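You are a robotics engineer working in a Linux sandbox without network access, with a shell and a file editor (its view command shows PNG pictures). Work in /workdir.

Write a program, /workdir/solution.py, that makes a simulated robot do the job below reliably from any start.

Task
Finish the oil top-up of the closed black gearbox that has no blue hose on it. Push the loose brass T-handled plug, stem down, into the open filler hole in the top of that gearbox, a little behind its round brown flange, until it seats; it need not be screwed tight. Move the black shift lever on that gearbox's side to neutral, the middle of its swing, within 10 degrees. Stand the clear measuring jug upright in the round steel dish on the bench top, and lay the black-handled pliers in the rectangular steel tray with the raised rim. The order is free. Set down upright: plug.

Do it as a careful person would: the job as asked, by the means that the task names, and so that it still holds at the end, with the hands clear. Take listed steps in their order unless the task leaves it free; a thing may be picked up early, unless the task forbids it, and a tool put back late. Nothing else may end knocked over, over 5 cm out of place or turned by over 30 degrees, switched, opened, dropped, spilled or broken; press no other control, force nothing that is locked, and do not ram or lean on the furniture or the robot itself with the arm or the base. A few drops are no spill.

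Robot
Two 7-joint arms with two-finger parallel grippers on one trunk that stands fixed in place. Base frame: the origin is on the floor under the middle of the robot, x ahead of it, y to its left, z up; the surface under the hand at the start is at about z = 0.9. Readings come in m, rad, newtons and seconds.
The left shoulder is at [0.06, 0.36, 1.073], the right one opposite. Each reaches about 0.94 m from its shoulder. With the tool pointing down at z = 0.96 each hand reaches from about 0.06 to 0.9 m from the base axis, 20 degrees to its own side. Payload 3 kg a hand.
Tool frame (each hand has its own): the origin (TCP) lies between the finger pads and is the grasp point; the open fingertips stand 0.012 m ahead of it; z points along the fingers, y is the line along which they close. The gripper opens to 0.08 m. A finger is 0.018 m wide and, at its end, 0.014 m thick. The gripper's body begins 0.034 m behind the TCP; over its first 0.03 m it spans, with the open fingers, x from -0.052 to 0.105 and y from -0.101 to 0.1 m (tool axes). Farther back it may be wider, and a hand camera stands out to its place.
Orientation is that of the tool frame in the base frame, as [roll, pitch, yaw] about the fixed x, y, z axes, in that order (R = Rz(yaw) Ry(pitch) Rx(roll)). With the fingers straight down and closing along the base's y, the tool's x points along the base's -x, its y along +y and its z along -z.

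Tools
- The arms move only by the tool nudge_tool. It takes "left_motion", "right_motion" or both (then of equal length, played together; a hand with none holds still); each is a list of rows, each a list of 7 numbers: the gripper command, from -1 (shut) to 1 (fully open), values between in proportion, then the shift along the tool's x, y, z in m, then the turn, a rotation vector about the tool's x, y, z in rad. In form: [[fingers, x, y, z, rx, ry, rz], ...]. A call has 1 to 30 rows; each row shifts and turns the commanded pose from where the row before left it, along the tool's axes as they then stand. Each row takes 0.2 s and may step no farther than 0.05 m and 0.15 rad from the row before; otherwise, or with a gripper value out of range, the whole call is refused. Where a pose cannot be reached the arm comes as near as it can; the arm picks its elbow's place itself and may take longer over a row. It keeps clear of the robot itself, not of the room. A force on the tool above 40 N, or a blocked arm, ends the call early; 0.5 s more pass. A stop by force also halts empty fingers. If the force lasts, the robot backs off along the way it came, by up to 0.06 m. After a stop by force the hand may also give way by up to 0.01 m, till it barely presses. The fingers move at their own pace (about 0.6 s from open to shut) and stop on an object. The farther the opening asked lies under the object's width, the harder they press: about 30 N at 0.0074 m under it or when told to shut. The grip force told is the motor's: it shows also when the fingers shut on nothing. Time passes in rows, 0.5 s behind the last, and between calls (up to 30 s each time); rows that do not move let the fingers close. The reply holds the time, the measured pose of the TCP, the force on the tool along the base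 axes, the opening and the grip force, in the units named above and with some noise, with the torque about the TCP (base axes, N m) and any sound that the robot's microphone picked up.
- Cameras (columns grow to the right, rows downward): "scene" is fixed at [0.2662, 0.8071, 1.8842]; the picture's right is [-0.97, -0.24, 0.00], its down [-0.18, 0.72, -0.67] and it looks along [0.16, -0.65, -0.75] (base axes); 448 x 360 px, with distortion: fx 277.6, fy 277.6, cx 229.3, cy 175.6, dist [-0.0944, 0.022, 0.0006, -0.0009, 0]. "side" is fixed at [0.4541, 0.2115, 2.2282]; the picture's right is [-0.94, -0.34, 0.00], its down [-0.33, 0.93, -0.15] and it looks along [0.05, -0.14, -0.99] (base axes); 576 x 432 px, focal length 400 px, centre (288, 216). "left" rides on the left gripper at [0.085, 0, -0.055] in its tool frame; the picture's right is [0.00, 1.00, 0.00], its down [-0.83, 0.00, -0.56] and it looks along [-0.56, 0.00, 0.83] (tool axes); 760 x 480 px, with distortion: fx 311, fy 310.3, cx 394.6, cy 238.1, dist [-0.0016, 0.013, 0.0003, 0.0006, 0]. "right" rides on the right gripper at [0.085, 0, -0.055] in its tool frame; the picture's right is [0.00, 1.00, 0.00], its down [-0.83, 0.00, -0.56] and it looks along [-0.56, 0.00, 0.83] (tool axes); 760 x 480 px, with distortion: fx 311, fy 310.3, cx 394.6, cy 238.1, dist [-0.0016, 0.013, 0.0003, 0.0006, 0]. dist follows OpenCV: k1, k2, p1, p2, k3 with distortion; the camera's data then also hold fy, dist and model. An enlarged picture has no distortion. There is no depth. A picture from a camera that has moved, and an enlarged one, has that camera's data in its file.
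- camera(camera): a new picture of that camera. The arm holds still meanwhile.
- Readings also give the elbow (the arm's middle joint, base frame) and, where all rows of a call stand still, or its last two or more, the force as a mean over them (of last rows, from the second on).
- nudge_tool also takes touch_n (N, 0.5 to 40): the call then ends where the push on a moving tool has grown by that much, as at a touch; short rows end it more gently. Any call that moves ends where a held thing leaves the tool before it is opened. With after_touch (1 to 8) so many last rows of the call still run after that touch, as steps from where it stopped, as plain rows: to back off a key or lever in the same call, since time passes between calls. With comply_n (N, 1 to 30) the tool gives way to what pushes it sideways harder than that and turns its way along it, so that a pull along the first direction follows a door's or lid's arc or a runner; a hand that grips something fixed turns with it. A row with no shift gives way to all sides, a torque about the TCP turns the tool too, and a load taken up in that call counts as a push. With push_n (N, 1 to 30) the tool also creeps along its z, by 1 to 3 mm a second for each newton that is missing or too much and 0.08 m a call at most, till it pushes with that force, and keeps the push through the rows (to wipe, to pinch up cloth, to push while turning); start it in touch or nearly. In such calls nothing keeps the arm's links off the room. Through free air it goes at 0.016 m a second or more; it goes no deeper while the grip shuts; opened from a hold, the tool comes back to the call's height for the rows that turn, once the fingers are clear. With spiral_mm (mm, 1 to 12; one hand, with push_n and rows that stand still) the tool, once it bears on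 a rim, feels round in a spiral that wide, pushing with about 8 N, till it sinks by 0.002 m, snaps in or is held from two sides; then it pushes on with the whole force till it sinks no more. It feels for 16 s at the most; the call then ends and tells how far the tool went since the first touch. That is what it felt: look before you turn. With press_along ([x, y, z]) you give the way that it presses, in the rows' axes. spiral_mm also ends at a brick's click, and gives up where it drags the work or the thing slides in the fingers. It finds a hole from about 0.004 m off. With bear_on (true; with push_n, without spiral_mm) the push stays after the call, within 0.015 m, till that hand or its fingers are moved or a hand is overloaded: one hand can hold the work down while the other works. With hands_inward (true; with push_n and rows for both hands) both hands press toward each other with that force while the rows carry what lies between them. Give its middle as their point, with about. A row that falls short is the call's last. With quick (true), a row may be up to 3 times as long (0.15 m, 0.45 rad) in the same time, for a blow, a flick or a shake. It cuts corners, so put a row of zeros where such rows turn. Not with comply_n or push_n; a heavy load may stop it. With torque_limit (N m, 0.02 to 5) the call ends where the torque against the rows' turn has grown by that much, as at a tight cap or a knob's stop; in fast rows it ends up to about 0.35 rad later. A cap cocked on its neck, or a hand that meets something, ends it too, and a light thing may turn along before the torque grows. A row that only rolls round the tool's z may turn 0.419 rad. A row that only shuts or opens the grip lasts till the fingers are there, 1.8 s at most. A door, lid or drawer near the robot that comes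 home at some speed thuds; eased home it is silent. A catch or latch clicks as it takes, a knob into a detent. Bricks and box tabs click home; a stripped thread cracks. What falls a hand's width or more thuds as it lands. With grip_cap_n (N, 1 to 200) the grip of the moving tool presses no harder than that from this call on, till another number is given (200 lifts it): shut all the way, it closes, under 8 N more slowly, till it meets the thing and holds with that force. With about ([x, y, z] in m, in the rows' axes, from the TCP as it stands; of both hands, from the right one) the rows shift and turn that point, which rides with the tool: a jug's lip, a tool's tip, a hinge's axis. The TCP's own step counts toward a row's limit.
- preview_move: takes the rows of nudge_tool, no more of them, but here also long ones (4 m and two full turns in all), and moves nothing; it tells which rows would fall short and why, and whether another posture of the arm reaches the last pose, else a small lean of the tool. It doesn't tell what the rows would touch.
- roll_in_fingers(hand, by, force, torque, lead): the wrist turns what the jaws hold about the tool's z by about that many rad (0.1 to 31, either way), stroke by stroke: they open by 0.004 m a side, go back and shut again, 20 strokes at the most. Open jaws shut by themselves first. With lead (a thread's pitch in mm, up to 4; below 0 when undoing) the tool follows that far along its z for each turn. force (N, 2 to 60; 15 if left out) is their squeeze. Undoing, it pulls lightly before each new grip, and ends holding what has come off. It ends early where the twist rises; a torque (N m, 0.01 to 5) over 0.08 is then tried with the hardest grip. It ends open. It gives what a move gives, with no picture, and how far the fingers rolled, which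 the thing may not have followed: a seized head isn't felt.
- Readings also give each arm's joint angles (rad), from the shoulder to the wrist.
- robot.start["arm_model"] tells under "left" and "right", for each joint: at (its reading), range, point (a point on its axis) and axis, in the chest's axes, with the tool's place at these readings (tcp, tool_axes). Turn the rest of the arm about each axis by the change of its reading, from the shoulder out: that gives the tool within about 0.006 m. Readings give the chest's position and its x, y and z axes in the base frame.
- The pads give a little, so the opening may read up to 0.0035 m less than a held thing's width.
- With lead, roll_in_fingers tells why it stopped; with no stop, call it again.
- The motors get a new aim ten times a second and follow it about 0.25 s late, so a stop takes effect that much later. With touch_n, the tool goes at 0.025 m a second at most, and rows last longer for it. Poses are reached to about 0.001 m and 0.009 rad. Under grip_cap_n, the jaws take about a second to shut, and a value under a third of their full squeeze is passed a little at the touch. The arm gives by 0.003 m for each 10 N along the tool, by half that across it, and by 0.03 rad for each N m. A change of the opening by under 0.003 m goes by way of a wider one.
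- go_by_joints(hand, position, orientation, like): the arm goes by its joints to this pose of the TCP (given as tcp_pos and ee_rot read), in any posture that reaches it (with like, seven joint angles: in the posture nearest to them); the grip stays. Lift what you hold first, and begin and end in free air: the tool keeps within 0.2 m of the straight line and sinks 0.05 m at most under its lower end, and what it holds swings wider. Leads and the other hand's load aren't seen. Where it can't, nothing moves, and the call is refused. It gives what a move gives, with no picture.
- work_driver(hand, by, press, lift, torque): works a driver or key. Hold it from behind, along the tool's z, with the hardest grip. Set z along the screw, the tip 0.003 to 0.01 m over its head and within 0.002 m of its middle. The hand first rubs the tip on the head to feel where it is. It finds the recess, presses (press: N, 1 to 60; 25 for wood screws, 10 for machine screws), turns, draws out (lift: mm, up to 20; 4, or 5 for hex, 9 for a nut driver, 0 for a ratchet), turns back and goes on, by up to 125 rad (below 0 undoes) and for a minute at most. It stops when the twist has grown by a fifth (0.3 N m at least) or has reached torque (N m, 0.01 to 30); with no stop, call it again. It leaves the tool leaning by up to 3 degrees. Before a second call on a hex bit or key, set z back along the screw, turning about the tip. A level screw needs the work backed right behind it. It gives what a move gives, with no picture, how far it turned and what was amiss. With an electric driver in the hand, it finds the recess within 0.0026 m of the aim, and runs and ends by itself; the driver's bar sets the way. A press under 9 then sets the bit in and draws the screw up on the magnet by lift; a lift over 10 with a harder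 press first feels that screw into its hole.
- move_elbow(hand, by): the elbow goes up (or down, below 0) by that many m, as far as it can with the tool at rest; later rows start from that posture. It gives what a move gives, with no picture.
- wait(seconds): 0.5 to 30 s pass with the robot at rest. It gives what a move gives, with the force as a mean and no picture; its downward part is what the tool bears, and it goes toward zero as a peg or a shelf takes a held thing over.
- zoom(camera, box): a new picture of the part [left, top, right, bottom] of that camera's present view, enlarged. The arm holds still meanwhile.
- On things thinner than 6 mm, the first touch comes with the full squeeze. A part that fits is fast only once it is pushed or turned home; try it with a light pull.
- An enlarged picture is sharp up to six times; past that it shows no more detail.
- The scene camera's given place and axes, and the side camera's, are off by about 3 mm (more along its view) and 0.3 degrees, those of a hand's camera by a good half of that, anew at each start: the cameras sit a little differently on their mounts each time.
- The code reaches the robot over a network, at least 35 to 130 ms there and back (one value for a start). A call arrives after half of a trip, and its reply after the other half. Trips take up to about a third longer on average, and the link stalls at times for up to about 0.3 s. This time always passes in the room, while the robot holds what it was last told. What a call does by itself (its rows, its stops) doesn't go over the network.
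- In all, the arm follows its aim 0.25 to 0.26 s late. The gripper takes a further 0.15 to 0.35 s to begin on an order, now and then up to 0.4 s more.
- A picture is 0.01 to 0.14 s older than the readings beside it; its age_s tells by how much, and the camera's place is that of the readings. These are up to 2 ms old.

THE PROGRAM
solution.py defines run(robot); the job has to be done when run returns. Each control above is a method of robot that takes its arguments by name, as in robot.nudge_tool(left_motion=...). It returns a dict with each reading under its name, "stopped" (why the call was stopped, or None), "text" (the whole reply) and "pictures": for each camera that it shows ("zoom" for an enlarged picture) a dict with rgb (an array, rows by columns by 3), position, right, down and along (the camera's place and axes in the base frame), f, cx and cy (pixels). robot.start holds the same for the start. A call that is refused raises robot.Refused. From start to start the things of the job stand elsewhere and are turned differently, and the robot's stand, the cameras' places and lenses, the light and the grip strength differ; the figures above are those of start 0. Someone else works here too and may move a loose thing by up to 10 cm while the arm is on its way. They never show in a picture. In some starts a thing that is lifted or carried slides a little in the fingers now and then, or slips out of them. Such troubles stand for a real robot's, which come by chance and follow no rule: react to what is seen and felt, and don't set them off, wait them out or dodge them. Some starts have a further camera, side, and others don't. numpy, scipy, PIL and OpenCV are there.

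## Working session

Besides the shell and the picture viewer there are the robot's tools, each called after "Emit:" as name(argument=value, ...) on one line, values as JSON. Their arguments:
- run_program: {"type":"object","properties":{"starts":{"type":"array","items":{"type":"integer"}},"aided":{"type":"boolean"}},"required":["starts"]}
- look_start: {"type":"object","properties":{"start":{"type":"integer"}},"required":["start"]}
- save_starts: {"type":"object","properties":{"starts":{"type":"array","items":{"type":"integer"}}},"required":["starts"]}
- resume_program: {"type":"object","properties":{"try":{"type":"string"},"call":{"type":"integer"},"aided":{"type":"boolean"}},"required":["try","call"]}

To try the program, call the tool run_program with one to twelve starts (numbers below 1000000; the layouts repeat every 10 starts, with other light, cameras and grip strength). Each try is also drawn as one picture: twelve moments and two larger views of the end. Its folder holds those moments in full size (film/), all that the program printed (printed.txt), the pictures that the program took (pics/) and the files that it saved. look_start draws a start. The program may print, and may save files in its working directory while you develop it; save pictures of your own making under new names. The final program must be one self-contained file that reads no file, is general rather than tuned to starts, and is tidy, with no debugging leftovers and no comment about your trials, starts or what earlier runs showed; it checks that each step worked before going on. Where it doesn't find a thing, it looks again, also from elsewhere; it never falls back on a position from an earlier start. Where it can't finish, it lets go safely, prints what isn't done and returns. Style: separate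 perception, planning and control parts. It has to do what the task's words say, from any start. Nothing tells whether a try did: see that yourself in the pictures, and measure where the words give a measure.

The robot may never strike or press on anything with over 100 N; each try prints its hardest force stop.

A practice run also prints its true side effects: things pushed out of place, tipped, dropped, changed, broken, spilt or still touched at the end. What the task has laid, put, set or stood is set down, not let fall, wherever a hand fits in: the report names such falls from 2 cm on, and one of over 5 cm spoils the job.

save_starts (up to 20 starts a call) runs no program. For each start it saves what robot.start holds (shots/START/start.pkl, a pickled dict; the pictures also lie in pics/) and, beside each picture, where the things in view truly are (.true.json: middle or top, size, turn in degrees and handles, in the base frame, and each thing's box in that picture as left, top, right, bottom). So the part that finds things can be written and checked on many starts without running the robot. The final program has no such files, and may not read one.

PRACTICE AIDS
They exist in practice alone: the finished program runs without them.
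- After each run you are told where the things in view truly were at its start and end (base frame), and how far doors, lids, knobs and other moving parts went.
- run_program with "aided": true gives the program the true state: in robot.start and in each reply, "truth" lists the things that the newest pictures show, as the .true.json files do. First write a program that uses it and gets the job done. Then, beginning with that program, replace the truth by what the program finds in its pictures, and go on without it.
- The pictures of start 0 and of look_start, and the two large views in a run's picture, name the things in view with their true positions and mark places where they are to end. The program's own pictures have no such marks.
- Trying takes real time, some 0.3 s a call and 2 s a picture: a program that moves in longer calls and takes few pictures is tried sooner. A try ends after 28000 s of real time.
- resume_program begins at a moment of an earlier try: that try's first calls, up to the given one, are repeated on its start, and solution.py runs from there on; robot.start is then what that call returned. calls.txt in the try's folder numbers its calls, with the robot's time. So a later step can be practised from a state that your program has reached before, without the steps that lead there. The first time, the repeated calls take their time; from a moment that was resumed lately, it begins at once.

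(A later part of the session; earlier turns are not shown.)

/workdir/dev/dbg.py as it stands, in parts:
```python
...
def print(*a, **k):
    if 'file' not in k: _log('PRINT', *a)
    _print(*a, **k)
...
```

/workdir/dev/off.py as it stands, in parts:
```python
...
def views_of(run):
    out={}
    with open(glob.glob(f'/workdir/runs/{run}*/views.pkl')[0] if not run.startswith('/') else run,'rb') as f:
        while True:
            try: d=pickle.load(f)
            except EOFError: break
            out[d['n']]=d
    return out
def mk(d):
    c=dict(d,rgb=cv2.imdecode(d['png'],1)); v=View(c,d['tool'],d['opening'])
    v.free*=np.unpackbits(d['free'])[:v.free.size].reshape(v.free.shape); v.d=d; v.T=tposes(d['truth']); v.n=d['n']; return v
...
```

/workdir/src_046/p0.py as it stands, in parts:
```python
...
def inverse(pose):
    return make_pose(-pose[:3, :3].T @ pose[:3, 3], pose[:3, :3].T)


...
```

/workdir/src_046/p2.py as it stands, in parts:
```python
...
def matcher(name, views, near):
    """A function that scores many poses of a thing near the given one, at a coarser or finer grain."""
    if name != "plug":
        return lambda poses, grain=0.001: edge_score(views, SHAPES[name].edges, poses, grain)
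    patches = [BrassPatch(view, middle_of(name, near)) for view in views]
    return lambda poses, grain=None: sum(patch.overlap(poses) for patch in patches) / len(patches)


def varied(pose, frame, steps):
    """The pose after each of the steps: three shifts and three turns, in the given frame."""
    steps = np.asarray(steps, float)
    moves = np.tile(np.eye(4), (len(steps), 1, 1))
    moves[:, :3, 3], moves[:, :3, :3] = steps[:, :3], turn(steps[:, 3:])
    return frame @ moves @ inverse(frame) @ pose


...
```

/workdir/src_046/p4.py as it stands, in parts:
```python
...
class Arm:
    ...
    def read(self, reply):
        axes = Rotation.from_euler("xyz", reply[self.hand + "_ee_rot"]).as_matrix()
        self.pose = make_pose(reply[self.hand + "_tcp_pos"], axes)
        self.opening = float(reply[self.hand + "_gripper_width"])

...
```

Emit:
run_program(starts=[115,126,147,133,167], aided=true)

```text
start 115: the program ran to its end; ended at 310 s after 233 calls; force stops 0; side effects: none; picture: runs/053_start115/film.png
truly, at the start (base frame, m): oil filler plug middle [0.44, 0.2, 0.918], turned -90.0 degrees; bolted gearbox middle [0.686, 0.08, 1.065], turned 90.0 degrees; bolted shift lever middle [0.615, -0.017, 1.171], turned to 31.9 degrees (shut -32.0, open 32.0); measuring jug middle [0.44, -0.122, 0.972], turned 98.0 degrees; parts dish top [0.665, -0.194, 0.914], turned -163.0 degrees; circlip pliers middle [0.571, 0.419, 0.905], turned -90.0 degrees; drying tray top [0.41, 0.505, 0.901], turned 96.0 degrees; inner mounting bolt middle [0.7, -0.107, 1.148], turned to 0.0 degrees (shut 0.0, open 14283.0); bolted output coupling middle [0.52, 0.06, 1.112], turned to 0.0 degrees (shut 0.0, open 360.0); bolt shank middle [0.7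, -0.07, 1.148], slid to 0.0 (shut 0.0, open 0.063); outer mounting bolt middle [0.7, 0.283, 1.149], turned to 0.0 degrees (shut 0.0, open 9474.0); bolt shank middle [0.7, 0.257, 1.149], slid to 0.0 (shut 0.0, open 0.042)
truly, at the end (base frame, m): oil filler plug middle [0.44, 0.2, 0.918], turned -90.0 degrees; bolted gearbox middle [0.686, 0.08, 1.065], turned 90.0 degrees; bolted shift lever middle [0.615, -0.017, 1.171], turned to 31.9 degrees (shut -32.0, open 32.0); measuring jug middle [0.383, -0.163, 0.972], turned 104.0 degrees; parts dish top [0.665, -0.194, 0.914], turned -163.0 degrees; circlip pliers middle [0.571, 0.419, 0.905], turned -90.0 degrees; drying tray top [0.41, 0.505, 0.901], turned 96.0 degrees; bolted output coupling middle [0.52, 0.06, 1.112], turned to 0.0 degrees (shut 0.0, open 360.0); steel tongs middle [0.416, -0.436, 0.908], turned -90.0 degrees; outer mounting bolt middle [0.7, 0.283, 1.149], turned to 0.0 degrees (shut 0.0, open 9474.0); inner mounting bolt middle [0.7, -0.107, 1.148], turned to 0.0 degrees (shut 0.0, open 14283.0); bolt shank middle [0.7, 0.257, 1.149], slid to 0.0 (shut 0.0, open 0.042); bolt shank middle [0.7, -0.07, 1.148], slid to 0.0 (shut 0.0, open 0.063); steel parts dish middle [0.665, -0.194, 0.921], turned -163.0 degrees; spanners drawer middle [0.46, -0.1, 0.74], slid to 0.0 (shut 0.0, open 0.4); drying tray middle [0.41, 0.505, 0.909], turned 96.0 degrees
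truly, parts that move: bolted shift lever turns from -32 (shut) to 32 (open) degrees: 31.9 at the start, 31.9 to 31.9 on the way, 31.9 at the end; inner mounting bolt turns from 0 (shut) to 14283 (open) degrees: 0 at the start, 0 to 0 on the way, 0 at the end; bolted output coupling turns from 0 (shut) to 360 (open) degrees: 0 at the start, 0 to 0 on the way, 0 at the end; bolt shank slides from 0 (shut) to 63 (open) mm: 0 at the start, 0 to 0 on the way, 0 at the end; outer mounting bolt turns from 0 (shut) to 9474 (open) degrees: 0 at the start, 0 to 0 on the way, 0 at the end; bolt shank slides from 0 (shut) to 42 (open) mm: 0 at the start, 0 to 0 on the way, 0 at the end; pliers handle turns from 0 (shut) to 14 (open) degrees: -0 at the start, -0 to -0 on the way, -0 at the end; spanners drawer slides from 0 (shut) to 400 (open) mm: 0 at the start, 0 to 0 on the way, 0 at the end
RES down leg 2 w 0.0026 foot 0.899 tilt 1 then off 4 tilt 0; down leg 10 w 0.0025 foot 0.9 tilt 1 then off 1 tilt 0; end leg 120 w 0.0028 foot 0.924 tilt 2 then off 5 tilt 0

start 126: the program ran to its end; ended at 293 s after 232 calls; force stops 0; side effects: none; picture: runs/053_start126/film.png
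truly, at the start (base frame, m): oil filler plug middle [0.39, 0.15, 0.918], turned -90.0 degrees; bolted gearbox middle [0.636, 0.03, 1.065], turned 90.0 degrees; bolted shift lever middle [0.565, -0.068, 1.171], turned to 31.9 degrees (shut -32.0, open 32.0); measuring jug middle [0.338, -0.207, 0.972], turned -91.0 degrees; parts dish top [0.53, -0.348, 0.914], turned 157.0 degrees; circlip pliers middle [0.522, 0.369, 0.905], turned -90.0 degrees; drying tray top [0.345, 0.454, 0.901], turned 89.0 degrees; bolted output coupling middle [0.47, 0.01, 1.112], turned to 0.0 degrees (shut 0.0, open 360.0); bolt shank middle [0.65, -0.12, 1.148], slid to 0.0 (shut 0.0, open 0.063); inner mounting bolt middle [0.65, -0.157, 1.148], turned to 0.0 degrees (shut 0.0, open 14283.0); bolt shank middle [0.65, 0.207, 1.149], slid to 0.0 (shut 0.0, open 0.042); outer mounting bolt middle [0.65, 0.233, 1.149], turned to 0.0 degrees (shut 0.0, open 9474.0)
truly, at the end (base frame, m): oil filler plug middle [0.39, 0.15, 0.918], turned -90.0 degrees; bolted gearbox middle [0.636, 0.03, 1.065], turned 90.0 degrees; bolted shift lever middle [0.565, -0.068, 1.171], turned to 31.9 degrees (shut -32.0, open 32.0); measuring jug middle [0.339, -0.232, 0.972], turned -88.0 degrees; parts dish top [0.53, -0.348, 0.914], turned 157.0 degrees; circlip pliers middle [0.522, 0.369, 0.905], turned -90.0 degrees; drying tray top [0.345, 0.454, 0.901], turned 89.0 degrees; bolted output coupling middle [0.47, 0.01, 1.112], turned to 0.0 degrees (shut 0.0, open 360.0); steel tongs middle [0.365, -0.486, 0.908], turned -90.0 degrees; steel parts dish middle [0.53, -0.348, 0.921], turned 157.0 degrees; outer mounting bolt middle [0.65, 0.233, 1.149], turned to 0.0 degrees (shut 0.0, open 9474.0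); inner mounting bolt middle [0.65, -0.157, 1.148], turned to 0.0 degrees (shut 0.0, open 14283.0); bolt shank middle [0.65, 0.207, 1.149], slid to 0.0 (shut 0.0, open 0.042); bolt shank middle [0.65, -0.12, 1.148], slid to 0.0 (shut 0.0, open 0.063); clutch spring middle [0.8, 0.387, 1.195], turned -82.0 degrees; spanners drawer middle [0.41, -0.15, 0.74], slid to 0.0 (shut 0.0, open 0.4)
truly, parts that move: bolted shift lever turns from -32 (shut) to 32 (open) degrees: 31.9 at the start, 31.9 to 31.9 on the way, 31.9 at the end; bolted output coupling turns from 0 (shut) to 360 (open) degrees: 0 at the start, 0 to 0 on the way, 0 at the end; bolt shank slides from 0 (shut) to 63 (open) mm: 0 at the start, 0 to 0 on the way, 0 at the end; inner mounting bolt turns from 0 (shut) to 14283 (open) degrees: 0 at the start, 0 to 0 on the way, 0 at the end; bolt shank slides from 0 (shut) to 42 (open) mm: 0 at the start, 0 to 0 on the way, 0 at the end; outer mounting bolt turns from 0 (shut) to 9474 (open) degrees: 0 at the start, 0 to 0 on the way, 0 at the end; spanners drawer slides from 0 (shut) to 400 (open) mm: 0 at the start, 0 to 0 on the way, 0 at the end; heater dial turns from 0 (shut) to 90 (open) degrees: 0 at the start, 0 to 0 on the way, 0 at the end
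RES down leg 16 w 0.0026 foot 0.9 tilt 1 then off 3 tilt 0; down leg 26 w 0.003 foot 0.9 tilt 0 then off 4 tilt 0; end leg 120 w 0.003 foot 0.925 tilt 2 then off 6 tilt 0

start 147: the program ran to its end; ended at 174 s after 140 calls; force stops 0; side effects: none; picture: runs/053_start147/film.png
truly, at the start (base frame, m): oil filler plug middle [0.44, 0.0, 0.918], turned -90.0 degrees; bolted gearbox middle [0.686, -0.12, 1.065], turned 90.0 degrees; bolted shift lever middle [0.615, -0.218, 1.171], turned to 31.9 degrees (shut -32.0, open 32.0); measuring jug middle [0.444, -0.181, 0.972], turned -77.0 degrees; parts dish top [0.651, -0.411, 0.914], turned 127.0 degrees; circlip pliers middle [0.572, 0.219, 0.905], turned -90.0 degrees; drying tray top [0.383, 0.43, 0.901], turned 116.0 degrees; bolted output coupling middle [0.52, -0.14, 1.112], turned to 0.0 degrees (shut 0.0, open 360.0); bolt shank middle [0.7, -0.27, 1.148], slid to 0.0 (shut 0.0, open 0.063); inner mounting bolt middle [0.7, -0.307, 1.148], turned to 0.0 degrees (shut 0.0, open 14283.0)
truly, at the end (base frame, m): oil filler plug middle [0.44, 0.0, 0.918], turned -90.0 degrees; bolted gearbox middle [0.686, -0.12, 1.065], turned 90.0 degrees; bolted shift lever middle [0.615, -0.218, 1.171], turned to 31.9 degrees (shut -32.0, open 32.0); measuring jug middle [0.394, -0.385, 0.972], turned -87.0 degrees; parts dish top [0.651, -0.411, 0.914], turned 127.0 degrees; circlip pliers middle [0.572, 0.219, 0.905], turned -90.0 degrees; drying tray top [0.383, 0.43, 0.901], turned 116.0 degrees; bolted output coupling middle [0.52, -0.14, 1.112], turned to 0.0 degrees (shut 0.0, open 360.0); steel tongs middle [0.415, -0.636, 0.908], turned -90.0 degrees; inner mounting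 bolt middle [0.7, -0.307, 1.148], turned to 0.0 degrees (shut 0.0, open 14283.0); bolt shank middle [0.7, -0.27, 1.148], slid to 0.0 (shut 0.0, open 0.063); steel parts dish middle [0.651, -0.411, 0.921], turned 127.0 degrees; spanners drawer middle [0.459, -0.3, 0.74], slid to 0.0 (shut 0.0, open 0.4); drying tray middle [0.383, 0.43, 0.909], turned 116.0 degrees
truly, parts that move: bolted shift lever turns from -32 (shut) to 32 (open) degrees: 31.9 at the start, 31.9 to 31.9 on the way, 31.9 at the end; bolted output coupling turns from 0 (shut) to 360 (open) degrees: 0 at the start, 0 to 0 on the way, 0 at the end; bolt shank slides from 0 (shut) to 63 (open) mm: 0 at the start, 0 to 0 on the way, 0 at the end; inner mounting bolt turns from 0 (shut) to 14283 (open) degrees: 0 at the start, 0 to 0 on the way, 0 at the end; bolt shank slides from 0 (shut) to 42 (open) mm: 0 at the start, 0 to 0 on the way, 0 at the end; spanners drawer slides from 0 (shut) to 400 (open) mm: 0 at the start, 0 to 0 on the way, 0 at the end; outer mounting bolt turns from 0 (shut) to 9474 (open) degrees: 0 at the start, 0 to 0 on the way, 0 at the end; bearings drawer slides from 0 (shut) to 400 (open) mm: 0 at the start, 0 to 0 on the way, 0 at the end
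RES down leg 10 w 0.0023 foot 0.9 tilt 1 then off 2 tilt 0; down leg 18 w 0.0024 foot 0.898 tilt 2 then off 4 tilt 0; down leg 36 w 0.0027 foot 0.899 tilt 1 then off 5 tilt 0; down leg 38 w 0.0028 foot 0.9 tilt 1 then off 2 tilt 0; down leg 46 w 0.0042 foot 0.899 tilt 1 then off 4 tilt 0

start 133: the program ran to its end; ended at 149 s after 128 calls; force stops 0; side effects: none; picture: runs/053_start133/film.png
truly, at the start (base frame, m): oil filler plug middle [0.44, 0.0, 0.918], turned -90.0 degrees; bolted gearbox middle [0.686, -0.12, 1.065], turned 90.0 degrees; bolted shift lever middle [0.615, -0.218, 1.171], turned to 31.9 degrees (shut -32.0, open 32.0); measuring jug middle [0.372, -0.318, 0.972], turned 71.0 degrees; parts dish top [0.623, -0.459, 0.914], turned -153.0 degrees; circlip pliers middle [0.572, 0.219, 0.905], turned -90.0 degrees; drying tray top [0.42, 0.194, 0.901], turned -83.0 degrees; bolted output coupling middle [0.52, -0.14, 1.112], turned to 0.0 degrees (shut 0.0, open 360.0); outer mounting bolt middle [0.7, 0.083, 1.149], turned to 0.0 degrees (shut 0.0, open 9474.0); bolt shank middle [0.7, 0.056, 1.149], slid to 0.0 (shut 0.0, open 0.042); bolt shank middle [0.7, -0.27, 1.148], slid to 0.0 (shut 0.0, open 0.063); inner mounting bolt middle [0.7, -0.307, 1.148], turned to 0.0 degrees (shut 0.0, open 14283.0)
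truly, at the end (base frame, m): oil filler plug middle [0.44, 0.0, 0.918], turned -90.0 degrees; bolted gearbox middle [0.686, -0.12, 1.065], turned 90.0 degrees; bolted shift lever middle [0.615, -0.218, 1.171], turned to 31.9 degrees (shut -32.0, open 32.0); measuring jug middle [0.392, -0.362, 0.972], turned 74.0 degrees; parts dish top [0.623, -0.459, 0.914], turned -153.0 degrees; circlip pliers middle [0.572, 0.219, 0.905], turned -90.0 degrees; drying tray top [0.42, 0.194, 0.901], turned -83.0 degrees; bolted output coupling middle [0.52, -0.14, 1.112], turned to 0.0 degrees (shut 0.0, open 360.0); steel tongs middle [0.415, -0.636, 0.908], turned -90.0 degrees; inner mounting bolt middle [0.7, -0.307, 1.148], turned to 0.0 degrees (shut 0.0, open 14283.0); bolt shank middle [0.7, -0.27, 1.148], slid to 0.0 (shut 0.0, open 0.063); steel parts dish middle [0.623, -0.459, 0.921], turned -153.0 degrees; spanners drawer middle [0.459, -0.3, 0.74], slid to 0.0 (shut 0.0, open 0.4)
truly, parts that move: bolted shift lever turns from -32 (shut) to 32 (open) degrees: 31.9 at the start, 31.9 to 31.9 on the way, 31.9 at the end; bolted output coupling turns from 0 (shut) to 360 (open) degrees: 0 at the start, 0 to 0 on the way, 0 at the end; outer mounting bolt turns from 0 (shut) to 9474 (open) degrees: 0 at the start, 0 to 0 on the way, 0 at the end; bolt shank slides from 0 (shut) to 42 (open) mm: 0 at the start, 0 to 0 on the way, 0 at the end; bolt shank slides from 0 (shut) to 63 (open) mm: 0 at the start, 0 to 0 on the way, 0 at the end; inner mounting bolt turns from 0 (shut) to 14283 (open) degrees: 0 at the start, 0 to 0 on the way, 0 at the end; spanners drawer slides from 0 (shut) to 400 (open) mm: 0 at the start, 0 to 0 on the way, 0 at the end; bearings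 drawer slides from 0 (shut) to 400 (open) mm: 0 at the start, 0 to 0 on the way, 0 at the end
RES down leg 4 w 0.0022 foot 0.9 tilt 0 then off 2 tilt 0; down leg 10 w 0.0024 foot 0.9 tilt 0 then off 3 tilt 0; down leg 20 w 0.0026 foot 0.9 tilt 0 then off 3 tilt 0; down leg 22 w 0.0027 foot 0.9 tilt 0 then off 3 tilt 0; down leg 38 w 0.0026 foot 0.9 tilt 0 then off 1 tilt 0

start 167: the program ran to its end; ended at 275 s after 210 calls; force stops 0; side effects: none; picture: runs/053_start167/film.png
truly, at the start (base frame, m): oil filler plug middle [0.44, 0.0, 0.918], turned -90.0 degrees; bolted gearbox middle [0.686, -0.12, 1.065], turned 90.0 degrees; bolted shift lever middle [0.615, -0.217, 1.171], turned to 31.9 degrees (shut -32.0, open 32.0); measuring jug middle [0.444, -0.181, 0.972], turned -77.0 degrees; parts dish top [0.651, -0.411, 0.914], turned 127.0 degrees; circlip pliers middle [0.571, 0.219, 0.905], turned -90.0 degrees; drying tray top [0.383, 0.43, 0.901], turned 116.0 degrees; bolted output coupling middle [0.52, -0.14, 1.112], turned to 0.0 degrees (shut 0.0, open 360.0); outer mounting bolt middle [0.7, 0.083, 1.149], turned to 0.0 degrees (shut 0.0, open 9474.0); bolt shank middle [0.7, 0.057, 1.149], slid to 0.0 (shut 0.0, open 0.042)
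truly, at the end (base frame, m): oil filler plug middle [0.44, 0.0, 0.918], turned -90.0 degrees; bolted gearbox middle [0.686, -0.12, 1.065], turned 90.0 degrees; bolted shift lever middle [0.615, -0.217, 1.171], turned to 31.9 degrees (shut -32.0, open 32.0); measuring jug middle [0.385, -0.39, 0.972], turned -95.0 degrees; parts dish top [0.651, -0.411, 0.914], turned 127.0 degrees; circlip pliers middle [0.571, 0.219, 0.905], turned -90.0 degrees; drying tray top [0.383, 0.43, 0.901], turned 116.0 degrees; bolted output coupling middle [0.52, -0.14, 1.112], turned to 0.0 degrees (shut 0.0, open 360.0); inner mounting bolt middle [0.7, -0.307, 1.148], turned to 0.0 degrees (shut 0.0, open 14283.0); bolt shank middle [0.7, -0.27, 1.148], slid to 0.0 (shut 0.0, open 0.063); steel parts dish middle [0.651, -0.411, 0.921], turned 127.0 degrees; steel tongs middle [0.416, -0.636, 0.908], turned -90.0 degrees; spanners drawer middle [0.46, -0.3, 0.74], slid to 0.0 (shut 0.0, open 0.4); heater dial middle [0.505, -0.768, 0.936], turned to 0.0 degrees (shut 0.0, open 90.0); drying tray middle [0.383, 0.43, 0.909], turned 116.0 degrees
truly, parts that move: bolted shift lever turns from -32 (shut) to 32 (open) degrees: 31.9 at the start, 31.9 to 31.9 on the way, 31.9 at the end; bolted output coupling turns from 0 (shut) to 360 (open) degrees: 0 at the start, 0 to 0 on the way, 0 at the end; outer mounting bolt turns from 0 (shut) to 9474 (open) degrees: 0 at the start, 0 to 0 on the way, 0 at the end; bolt shank slides from 0 (shut) to 42 (open) mm: 0 at the start, 0 to 0 on the way, 0 at the end; bolt shank slides from 0 (shut) to 63 (open) mm: 0 at the start, 0 to 0 on the way, 0 at the end; inner mounting bolt turns from 0 (shut) to 14283 (open) degrees: 0 at the start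, 0 to 0 on the way, 0 at the end; spanners drawer slides from 0 (shut) to 400 (open) mm: 0 at the start, 0 to 0 on the way, 0 at the end; bearings drawer slides from 0 (shut) to 400 (open) mm: 0 at the start, 0 to 0 on the way, 0 at the end
RES down leg 2 w 0.0027 foot 0.9 tilt 1 then off 3 tilt 0; down leg 6 w 0.0025 foot 0.899 tilt 1 then off 5 tilt 0; down leg 10 w 0.0028 foot 0.898 tilt 4 then off 9 tilt 0; down leg 60 w 0.0028 foot 0.9 tilt 1 then off 3 tilt 0; down leg 88 w 0.0027 foot 0.9 tilt 1 then off 1 tilt 0
```

```bash
cd /workdir && for s in 115 147 133 167; do grep " leg " runs/053_start$s/log.txt | grep -v PRINT | sed 's/.*leg \([0-9]*\) \[\([0-9.]*\), [0-9.]*\] \([0-9]*\) .*/\2/' | awk '{printf "%d ", ($1-0.9)*1000+0.5}'; echo; done; cat dev/off.py; python - <<'E'
import pickle,cv2,numpy as np
V=[]
with open('runs/053_start147/views.pkl','rb') as f:
    while True:
        try: V.append(pickle.load(f))
        except EOFError: break
ims=[]
for v in V[5:9]:
    im=cv2.imdecode(v['png'],1); print(v['n'],v['truth']['measuring jug']['foot_top_z'],v['opening']); ims.append(im[...,::-1])
cv2.imwrite('v/slid.png',np.vstack([np.hstack(ims[:2]),np.hstack(ims[2:])]))
E
```

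```text
0 29 27 28 0 27 27 26 25 24 22 23 25 24 23 24 25 24 25 24 23 24 23 23 24 23 26 24 24 25 24 23 24 24 24 23 24 24 24 24 23 25 24 23 25 23 22 23 23 24 24 24 23 23 25 24 24 24 23 24 
25 26 26 26 0 25 26 24 -1 27 29 26 27 28 28 28 27 0 0 26 27 27 0 
28 0 31 27 0 28 28 26 29 0 0 29 25 27 27 27 27 27 0 
0 24 0 26 -1 26 27 27 27 27 26 27 27 27 28 25 24 24 24 25 24 25 25 25 25 25 26 25 24 0 28 27 27 29 28 28 28 28 28 27 26 26 26 0 
import sys,json,glob,pickle,time,cv2,numpy as np
np.set_printoptions(precision=4,suppress=True,linewidth=170)
def load_src(parts=('p0','p1','p2','p3','p4')):
    g={}
    exec(compile(''.join(open(f'/workdir/src/{p}.py').read() for p in parts),'sol','exec'),g); return g
G=load_src(); globals().update({k:v for k,v in G.items() if not k.startswith('__')})
def tool_of(c):
    r,d,a=[np.array(c[k]) for k in('right','down','along')]
    y=r; z=-0.563*d+0.8264*a; x=-0.8264*d-0.563*a
    return make_pose(np.array(c['position'])-0.085*x+0.055*z,np.column_stack([x,y,z]))
def vw(c,w=0.08): return View(c,tool_of(c),w)
def png(path,w=0.08):
    c=json.load(open(path[:-4]+'.json')); c['rgb']=cv2.imread(path)[...,::-1]; return vw(c,w)
def tdict(lists):
    d={}
    for t in lists:
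        for x in t: d.setdefault(x['name'],{}).update(x)
    return d
def shot_truth(s):
    L=[]
    for f in glob.glob(f'/workdir/shots/{s}/pics/*.true.json'):
        t=json.load(open(f)); L.append(t if isinstance(t,list) else t.get('things',t))
    return tdict(L)
def tposes(d):
    o={}
    if 'bolted shift lever' in d: p=d['bolted shift lever']['pivot']; o['gearbox']=standing(p[0]+.006,p[1]+.1005,0)
    if 'centre' in d.get('bolted gearbox', {}): p = d['bolted gearbox']['centre']; o['gearbox'] = standing(p[0] - .069, p[1] + .0165, 0)
    if 'measuring jug' in d: t=d['measuring jug']; a=np.radians(t['yaw']); o['jug']=standing(t['centre'][0]-.0145*np.cos(a),t['centre'][1]-.0145*np.sin(a),a,t['foot_top_z'][0])
    if 'parts dish' in d and 'top' in d['parts dish']: o['dish']=standing(*d['parts dish']['top'][:2],0)
    if 'drying tray' in d and 'top' in d['drying tray']: t=d['drying tray']; o['tray']=standing(*t['top'][:2],np.radians(t['yaw']))
    if 'circlip pliers' in d: t=d['circlip pliers']; o['pliers']=standing(*t['centre'][:2],np.radians(t['yaw']),t['foot_top_z'][0]+.002)@inverse(standing(.572,.369,-np.pi/2))@standing(0.5585,0.378,np.radians(83.6))
    if 'oil filler plug' in d: t=d['oil filler plug']; o['plug']=standing(*t['centre'][:2],np.radians(t['yaw']),t['foot_top_z'][0])
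    return o
def draw(view,items,gamma=0.7):
    im=(255*(view.rgb[...,::-1]/255.)**gamma).astype(np.uint8).copy()
    im[view.free<0.5]=(im[view.free<0.5]*0.6+np.array([60,0,0])).astype(np.uint8)
    for edges,pose in items:
        for u,v in view.project(carry(pose,edges[:,:3])):
            if abs(u)<5000 and abs(v)<5000: cv2.circle(im,(int(u*16),int(v*16)),14,(0,255,0),-1,cv2.LINE_AA,4)
    return im
def montage(ims,cols,out='/workdir/v/a.png',scale=1):
    ims=[np.pad(i[:480,:760],((0,480-min(480,i.shape[0])),(0,760-min(760,i.shape[1])),(0,0))) for i in ims]
    while len(ims)%cols: ims.append(np.zeros_like(ims[0]))
    im=np.vstack([np.hstack(ims[i:i+cols]) for i in range(0,len(ims),cols)])
    cv2.imwrite(out,cv2.resize(im,None,fx=scale,fy=scale,interpolation=cv2.INTER_AREA))
def views_of(run):
    out={}
    with open(glob.glob(f'/workdir/runs/{run}*/views.pkl')[0] if not run.startswith('/') else run,'rb') as f:
        while True:
            try: d=pickle.load(f)
            except EOFError: break
            out[d['n']]=d
    return out
def mk(d):
    c=dict(d,rgb=cv2.imdecode(d['png'],1)); v=View(c,d['tool'],d['opening'])
    v.free*=np.unpackbits(d['free'])[:v.free.size].reshape(v.free.shape); v.d=d; v.T=tposes(d['truth']); v.n=d['n']; return v
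def draw_plug(v,P,gamma=0.7,crop=0.035):
    im=(255*(v.rgb[...,::-1]/255.)**gamma).astype(np.uint8).copy()
    m=carry(P,PLUG_MIDDLE); c=v.project(m); s=240/(crop*v.f/v.depth(m))
    A=np.array([[s,0,380-s*c[0]],[0,s,240-s*c[1]]]); im=cv2.warpAffine(im,A,(760,480),flags=cv2.INTER_CUBIC)
    for part in G['PLUG_PARTS']:
        px=(v.project(carry(P,part))-c)*s+[380,240]
        cv2.polylines(im,[cv2.convexHull((px*16).astype(np.int32))],True,(0,255,0),1,cv2.LINE_AA,4)
    cv2.putText(im,str(getattr(v,'n','')),(140,20),0,0.7,(0,255,255),2)
    return im
def fit_views(run,name):
    L=[l for l in open(glob.glob(f'/workdir/runs/{run}*/log.txt')[0]) if ' fit [' in l and f' {name} ' in l]
    return sorted({int(l.split('fit [')[1].split(']')[0].split(',')[-1]) for l in L})
20 [0.926, 1.073] 0.0034
23 [0.926, 1.073] 0.0034
26 [0.9, 1.047] 0.0023
27 [0.9, 1.047] 0.0023
```

View /workdir/v/slid.png

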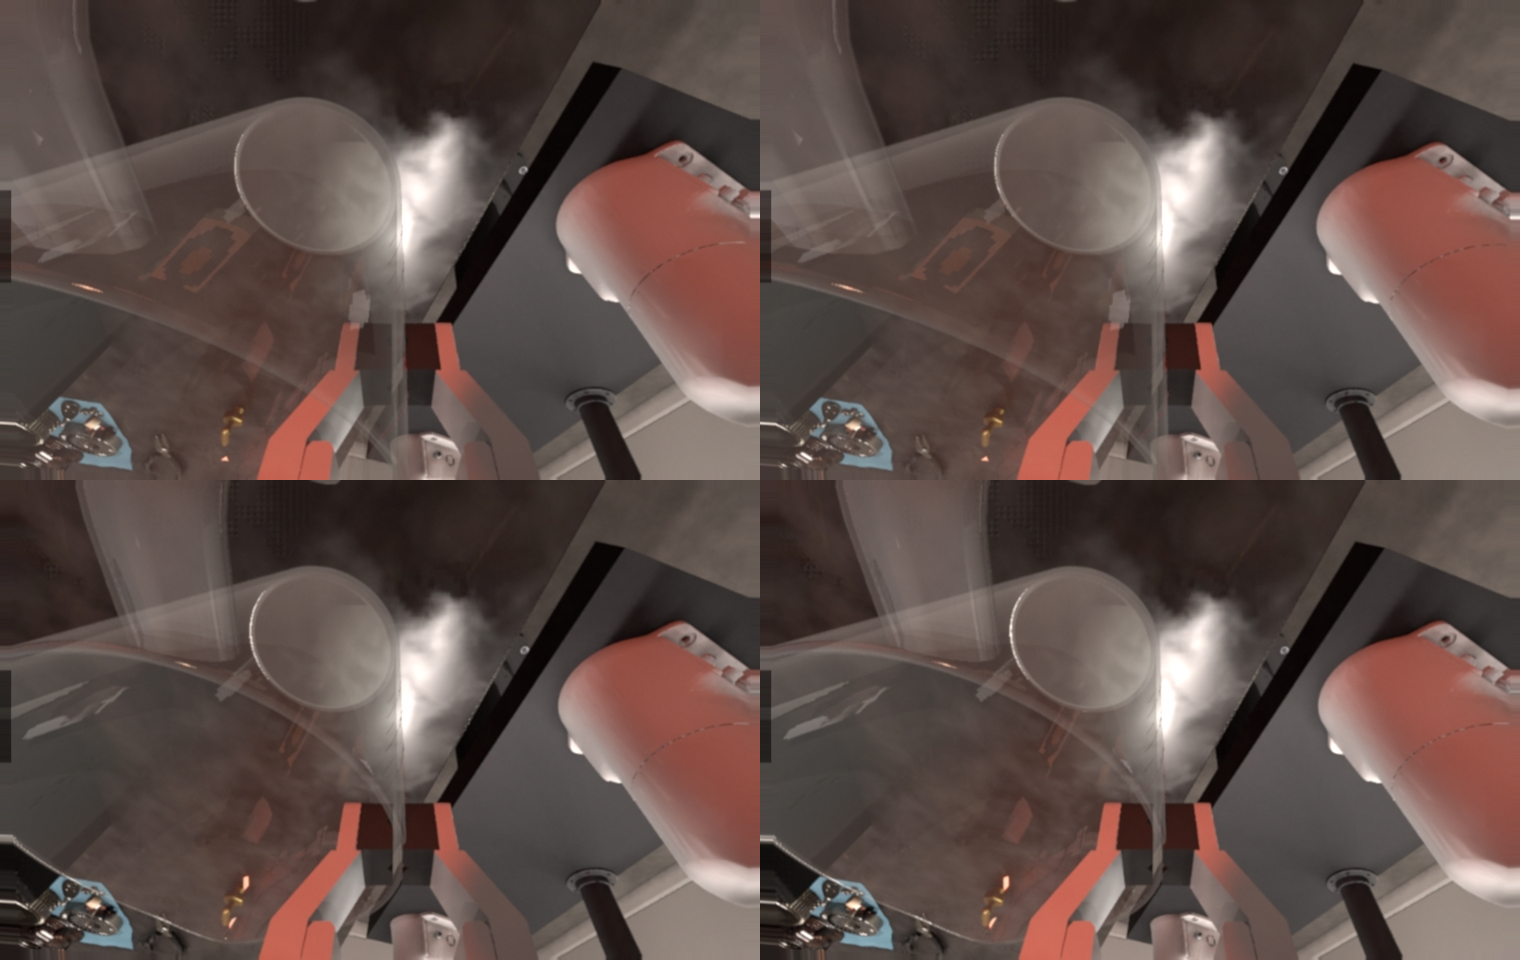

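```bash
cd /workdir && cat > dev/sl1.py <<'E'
exec(open('dev/off.py').read())
def slide_of(view, tool, held):
    poses = varied(tool @ held, tool, [(x, 0, z, tip, 0, 0) for x in (-0.003, 0, 0.003) for tip in (-0.03, 0, 0.03) for z in np.arange(-0.004, 0.045, 0.002)])
    sc = matcher("jug", [view], tool @ held)(poses, 0.002)
    P = poses[np.argmax(sc)]
    return ((inverse(tool) @ P) - held)[2, 3], sc.max(), sc.reshape(9, -1).max(axis=0)
R=[]
for s in (115,126,147,133,167):
    for n,d in views_of(f'053_start{s}').items():
        if d['opening']>0.006 or d['held'] is None: continue
        v=mk(d); t=time.time(); z,sc,prof=slide_of(v,d['tool'],d['held']); t=time.time()-t
        true=(d['tool']@d['held'])[2,3]-np.mean(d['truth']['measuring jug']['foot_top_z'])+0.0725
        R.append((s,n,true*1e3,z*1e3,sc,prof[:7].max(),prof[8:].max(),t))
R=np.array(R); np.set_printoptions(precision=2)
for name,m in (('held',R[:,2]<8),('slid',R[:,2]>=8)):
    r=R[m]; print(name,len(r),'true',r[:,2].min(),r[:,2].max(),'est',r[:,3].min(),r[:,3].max(),'score',r[:,4].min(),r[:,4].max(),'margin',np.sort(r[:,5]-r[:,6])[[0,1,2,-3,-2,-1]],'t',r[:,7].mean())
E
python dev/sl1.py
```

```text
held 189 true -0.997932684125416 2.921050431600167 est -4.000000000000337 8.50149061954275 score 0.35680868301344737 0.5721087987594561 margin [0.03 0.05 0.06 0.22 0.22 0.24] t 0.02959851234678238
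slid 38 true 23.38776949620601 29.641757697240966 est 5.375438508605779 36.513511666283364 score 0.36997605399780414 0.737643122776246 margin [-0.5  -0.49 -0.45 -0.11  0.02  0.02] t 0.02902800158450478
```

```bash
cd /workdir && cat build.sh && ls src dev && wc -l src/*.py && cat src/p0.py src/p1.py
```

```text
#!/bin/bash
cd /workdir; cat src/p0.py src/p1.py src/p2.py src/p3.py src/p4.py > solution.py
if [ "$1" != final ]; then cat dev/dbg.py "$@" >> solution.py; fi
python -c "import solution" && (python -m pyflakes solution.py 2>/dev/null; true)
dev:
at.pkl
at1.py
base.py
cal.py
ch1.py
ch2.py
ch3.py
ch4.py
dbg.py
drop.py
drop2.py
e1.py
e2.py
e3.py
e4.py
e40.py
e41.py
e42.py
e43.py
e5.py
e6.py
e7.py
e8.py
ed.py
fall.py
final_024.py
final_030.py
final_038.py
final_046.py
lv1.py
lv2.py
lv_collect.py
m1.py
m2.py
m3.py
mont.py
mv1.py
mv2.py
mv3.py
mv4.py
mv5.py
mv6.py
mv7.py
o1.txt
o2.txt
off.py
only_jug.py
only_pliers.py
pl2.py
pl3.py
pl_collect.py
pts.pkl
rep.sh
replay.py
rim.py
rim2.py
seen111.py
short.py
side_look.py
sl1.py
slip.py
spot.py
sstat.py
t1.py
t2.py
t20.py
t21.py
t22.py
t23.pkl
t23.py
t24.py
t24_0.pkl
t24_1.pkl
t24r.py
t25.py
t26.py
t27.py
t28.py
t29.py
t3.py
t30.py
t4.py
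t5.py
t6.py
t7.py
t8.py
t8b.py
tofro.py
u1.py
u10.py
u11.py
u12.py
u13.py
u14.py
u2.py
u3.py
u4.py
u5.py
u6.py
u7.py
u8.py
u9.py
under.py
w1.py
w10.py
w11.py
w12.py
w2.py
w3.py
w4.py
w5.py
w6.py
w7.py
w8.py
w9.py
x1.py

src:
p0.py
p1.py
p2.py
p3.py
p4.py
   87 src/p0.py
  126 src/p1.py
  389 src/p2.py
  363 src/p3.py
  558 src/p4.py
 1523 total
"""Finish a gearbox oil top-up: seat the filler plug, shift the lever to neutral,
stand the measuring jug in the dish and lay the pliers in the tray.

The file has four parts: shapes of the things, perception, planning and control.
Lengths are in metres and angles in radians. A pose is a 4 x 4 matrix in the base frame.
"""
import math
from collections import namedtuple
from contextlib import suppress
from functools import cached_property, partial
from itertools import product

import cv2
import numpy as np
from scipy import fft
from scipy.optimize import linprog
from scipy.spatial.transform import Rotation

UP = np.array([0.0, 0.0, 1.0])
BENCH = 0.9
BENCH_MIDDLE, BENCH_REACH = np.array([0.47, 0.0]), (0.36, 0.7)
THINGS = ["gearbox", "dish", "tray", "jug", "pliers", "plug"]
DESTINATIONS = {"plug": "gearbox", "jug": "dish", "pliers": "tray"}


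# ---------------------------------------------------------------- poses

def make_pose(place, axes=None):
    pose = np.eye(4)
    pose[:3, 3] = place
    if axes is not None:
        pose[:3, :3] = axes
    return pose


def turn(vector):
    return Rotation.from_rotvec(vector).as_matrix()


def standing(x, y, yaw, z=BENCH):
    return make_pose([x, y, z], turn(UP * yaw))


def shifted(pose, shift):
    return make_pose(pose[:3, 3] + shift, pose[:3, :3])


def raised(pose, height):
    return shifted(pose, UP * height)


def backed(tool, distance):
    """The tool drawn back along its fingers."""
    return shifted(tool, -distance * tool[:3, 2])


def carry(pose, points):
    """Points given in a pose's own frame, in the frame that the pose is given in."""
    return np.asarray(points, float) @ pose[:3, :3].T + pose[:3, 3]


def inverse(pose):
    return make_pose(-pose[:3, :3].T @ pose[:3, 3], pose[:3, :3].T)


def yaw_of(pose):
    return math.atan2(pose[1, 0], pose[0, 0])


def tilt_of(pose):
    return math.acos(np.clip(pose[2, 2], -1, 1))


def wrap(angle, period=2 * math.pi):
    return (angle + period / 2) % period - period / 2


def gap(a, b):
    """Distance and angle between two poses."""
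    angle = Rotation.from_matrix(a[:3, :3].T @ b[:3, :3]).magnitude()
    return float(np.linalg.norm(a[:3, 3] - b[:3, 3])), float(angle)


def tool_down(place, yaw=0.0, lean=0.0):
    """Fingers down. At yaw 0 the camera is on the robot's side; a lean makes it look more steeply."""
    return make_pose(place, turn(UP * yaw) @ np.diag([-1.0, 1.0, -1.0]) @ turn([0, lean, 0]))


# ---------------------------------------------------------------- shapes of the things
# Each shape has its origin on the bench under the thing, with z up.

def path(corners, z=None, spacing=0.003):
    """An edge as rows of point and direction, along a line of corners."""
    corners = np.asarray(corners, float)
    if z is not None:
        corners = np.column_stack([corners, np.full(len(corners), z)])
    run = np.append(0, np.cumsum(np.linalg.norm(np.diff(corners, axis=0), axis=1)))
    count = max(2, round(run[-1] / spacing))
    marks = (np.arange(count) + 0.5) * run[-1] / count
    before, points, after = (np.column_stack([np.interp(marks + side, run, c) for c in corners.T])
                             for side in (-spacing / 4, 0, spacing / 4))
    return np.hstack([points, (after - before) / np.linalg.norm(after - before, axis=1)[:, None]])


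def arc(radius, start=0.0, end=2 * math.pi, middle=(0, 0)):
    angles = np.linspace(start, end, 73)
    return np.column_stack([np.cos(angles), np.sin(angles)]) * radius + middle


def rounded_box(length, width, radius):
    signs = [(1, 1), (-1, 1), (-1, -1), (1, -1)]
    corners = [arc(radius, k * math.pi / 2, (k + 1) * math.pi / 2,
                   (sx * (length / 2 - radius), sy * (width / 2 - radius))) for k, (sx, sy) in enumerate(signs)]
    return np.vstack(corners + [corners[0][:1]])


def prism(corners, bottom, top):
    return np.vstack([np.insert(corners, 2, z, axis=1) for z in (bottom, top)])


def beside(line, offset):
    along = np.gradient(line, axis=0)
    return line + offset * along[:, ::-1] * [-1, 1] / np.linalg.norm(along, axis=1)[:, None]


# The gearbox: origin under the filler hole, x away from the flange.
RING_TOP, HOLE_FLOOR = 0.294, 0.289
FLANGE_MIDDLE, FLANGE_RADIUS = np.array([-0.1, -0.0365, 0.212]), 0.058
FILLER_EDGES = np.vstack([path(arc(radius), RING_TOP, 0.0015) for radius in (0.0167, 0.0092)])
NAME_PLATE = [(-0.013, -0.095), (-0.013, -0.041), (-0.004, -0.041), (0.002, -0.046), (0.011, -0.05),
              (0.011, -0.095), (-0.013, -0.095)]
FLANGE_EDGE = path(np.insert(arc(FLANGE_RADIUS), 0, 0, axis=1) + FLANGE_MIDDLE, spacing=0.005)
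GEARBOX_EDGES = np.vstack([path(NAME_PLATE, 0.287), FILLER_EDGES[::3], FLANGE_EDGE])

# The lever: origin on its shaft at the plate's outer face, z along the lever, turning about y.
LEVER_SHAFT = np.array([-0.006, -0.1205, 0.266])
LEVER_EDGES = np.vstack([
    path([(-0.0082, 0, -0.002), (-0.0082, 0, 0.0335), (0.0082, 0, 0.0335), (0.0082, 0, -0.002)], spacing=0.002),
    path(np.insert(arc(0.0041, middle=(0, 0.028)), 1, -0.0123, axis=1), spacing=0.001),
    path(np.insert(arc(0.0066)[::12, ::-1], 1, -0.007, axis=1), spacing=0.001),
    *(path([(side, 0, 0.028), (side, -0.0123, 0.028)], spacing=0.001) for side in (-0.0041, 0.0041))])

# The plug: origin under the stem, x along the T-bar. Its parts are convex.
BAR_HEIGHT, BAR_END, BAR_RADIUS = 0.0333, 0.0218, 0.0037
PLUG_MIDDLE = np.array([0, 0, 0.017])
PLUG_PARTS = [
    prism(arc(0.0078)[:-1:3], 0.0004, 0.0075),
    prism(arc(0.0132)[:-1:12], 0.0075, 0.0155),
    prism(arc(0.0038)[:-1:6], 0.0155, BAR_HEIGHT),
    np.vstack([np.roll(prism(arc(BAR_RADIUS * math.cos(a))[:-1:6], -end, end), 1, axis=1)
               for a in (0, 0.5, 1.0, 1.5) for end in [BAR_END - BAR_RADIUS * (1 - math.sin(a))]]) + UP * BAR_HEIGHT]
# It rests on its stem, on its side with the bar level, or on its side and one end of the bar.
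PLUG_RESTS = [shifted(rest, -UP * carry(rest, np.vstack(PLUG_PARTS))[:, 2].min())
              for tilt, roll in ((0, 0), (113, 0), (73, 60), (73, -60))
              for rest in [make_pose(0, turn([math.radians(tilt), 0, 0]) @ turn(UP * math.radians(roll)))]]

# The jug: x towards the handle.
JUG_HEIGHT, JUG_RIM, JUG_BEND = 0.145, 0.0598, (0.092, 0, 0.124)
JUG_SPOUT = np.array([(-0.07, 0.007), (-0.072, 0), (-0.07, -0.007)])
JUG_EDGES = np.vstack([
    path(np.vstack([JUG_SPOUT[1:], arc(JUG_RIM, -2.4, 2.4), JUG_SPOUT[:2]]), JUG_HEIGHT),
    path(arc(0.0495), 0.002, 0.005), path(arc(0.0405), 0.001, 0.015),
    *(path([(0.06, side), (0.092, side)], 0.13, 0.002) for side in (-0.0107, 0.0107))])

DISH_RIM, DISH_FLOOR = 0.041, 0.014
DISH_EDGES = np.vstack([path(arc(0.074), DISH_RIM), path(arc(0.0625), DISH_FLOOR, 0.008)])

# The tray: x along its length.
TRAY_RIM, TRAY_OUTSIDE, TRAY_FLOOR = 0.018, (0.24, 0.18), (0.22, 0.16)
TRAY_EDGES = np.vstack([path(rounded_box(*TRAY_OUTSIDE, 0.012), TRAY_RIM, 0.004),
                        path(rounded_box(*TRAY_FLOOR, 0.008), 0.002, 0.012)])

# The pliers: x from the jaws to the handles' ends. The crosswise strokes beyond the ends count
# against things whose arms run on.
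PLIERS_HANDLES = np.array([
    [(-0.027, 0.0101), (0.0, 0.02), (0.02, 0.0251), (0.04, 0.0278), (0.06, 0.0278), (0.078, 0.0258)],
    [(-0.025, -0.0072), (0.0, -0.0161), (0.02, -0.0225), (0.04, -0.0265), (0.06, -0.027), (0.079, -0.0246)]])
PLIERS_HEAD = [[(-0.0625, 0.0064), (-0.091, -0.001)], [(-0.0617, -0.012), (-0.092, -0.0115)],
               [(-0.043, 0.0057), (-0.028, 0.013)], [(-0.043, -0.0058), (-0.026, -0.0094)]]
PLIERS_OUTLINE = np.vstack([
    *(path(beside(handle, side), 0.006) for handle in PLIERS_HANDLES for side in (-0.0046, 0.0046)),
    *(path(line, 0.003, 0.002) for line in PLIERS_HEAD), path(arc(0.009, middle=(-0.05, -0.0007)), 0.007, 0.0015)])
PLIERS_EDGES = np.vstack([PLIERS_OUTLINE, *(path(handle[-1] + [(x, -0.008), (x, 0.008)], 0.006, 0.004)
                                            for handle in PLIERS_HANDLES for x in np.arange(0.008, 0.025, 0.004))])

# Edges; the point to look at and the radius round it; how far either way its yaw is searched (the
# gearbox has its filler behind its flange); the least score at which it counts as seen.
Shape = namedtuple("Shape", "edges middle radius yaw_range least_score")
SHAPES = {
    "gearbox": Shape(GEARBOX_EDGES, (-0.04, -0.04, 0.26), 0.1, math.pi / 2, 0.45),
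    "filler": Shape(FILLER_EDGES, (0, 0, RING_TOP), 0.02, 0, 0.4),
    "lever": Shape(LEVER_EDGES, (0, 0, 0.015), 0.035, 0, 0.5),
    "plug": Shape(None, PLUG_MIDDLE, 0.03, math.pi, 0.68),
    "jug": Shape(JUG_EDGES, (0, 0, 0.1), 0.11, math.pi, 0.55),
    "dish": Shape(DISH_EDGES, (0, 0, 0.03), 0.08, 0, 0.65),
    "tray": Shape(TRAY_EDGES, (0, 0, 0.01), 0.15, math.pi / 2, 0.65),
    "pliers": Shape(PLIERS_EDGES, (-0.01, 0, 0.007), 0.1, math.pi, 0.52),
}

# Boxes (lowest and highest corner) that hold each thing, to keep clear of.
BOXES = {
    "gearbox": [((-0.112, -0.095, 0.154), (-0.08, 0.022, 0.27)), ((-0.08, -0.1, 0.148), (-0.06, 0.03, 0.28)),
                ((-0.06, -0.11, 0.1), (0.22, 0.05, 0.29)), ((0.025, -0.135, 0.1), (0.22, 0.075, 0.33)),
                ((-0.055, -0.115, 0), (0.14, 0.04, 0.1)), ((-0.02, -0.175, 0), (0.04, -0.11, 0.09)),
                ((0.07, -0.215, 0.236), (0.096, 0.195, 0.26))],
    "jug": [((-0.065, -0.055, 0), (0.055, 0.055, JUG_HEIGHT)), ((0.055, -0.01, 0.025), (0.103, 0.01, 0.138))],
    "dish": [((-0.07, -0.07, 0), (0.07, 0.07, DISH_RIM))],
    "tray": [((-0.12, -0.09, 0), (0.12, -0.082, TRAY_RIM)), ((-0.12, 0.082, 0), (0.12, 0.09, TRAY_RIM)),
             ((-0.12, -0.09, 0), (-0.112, 0.09, TRAY_RIM)), ((0.112, -0.09, 0), (0.12, 0.09, TRAY_RIM))],
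    "plug": [((-BAR_END, -0.012, 0), (BAR_END, 0.012, 0.037))],
    "pliers": [((-0.1, -0.032, 0), (0.08, 0.032, 0.012))],
}
```

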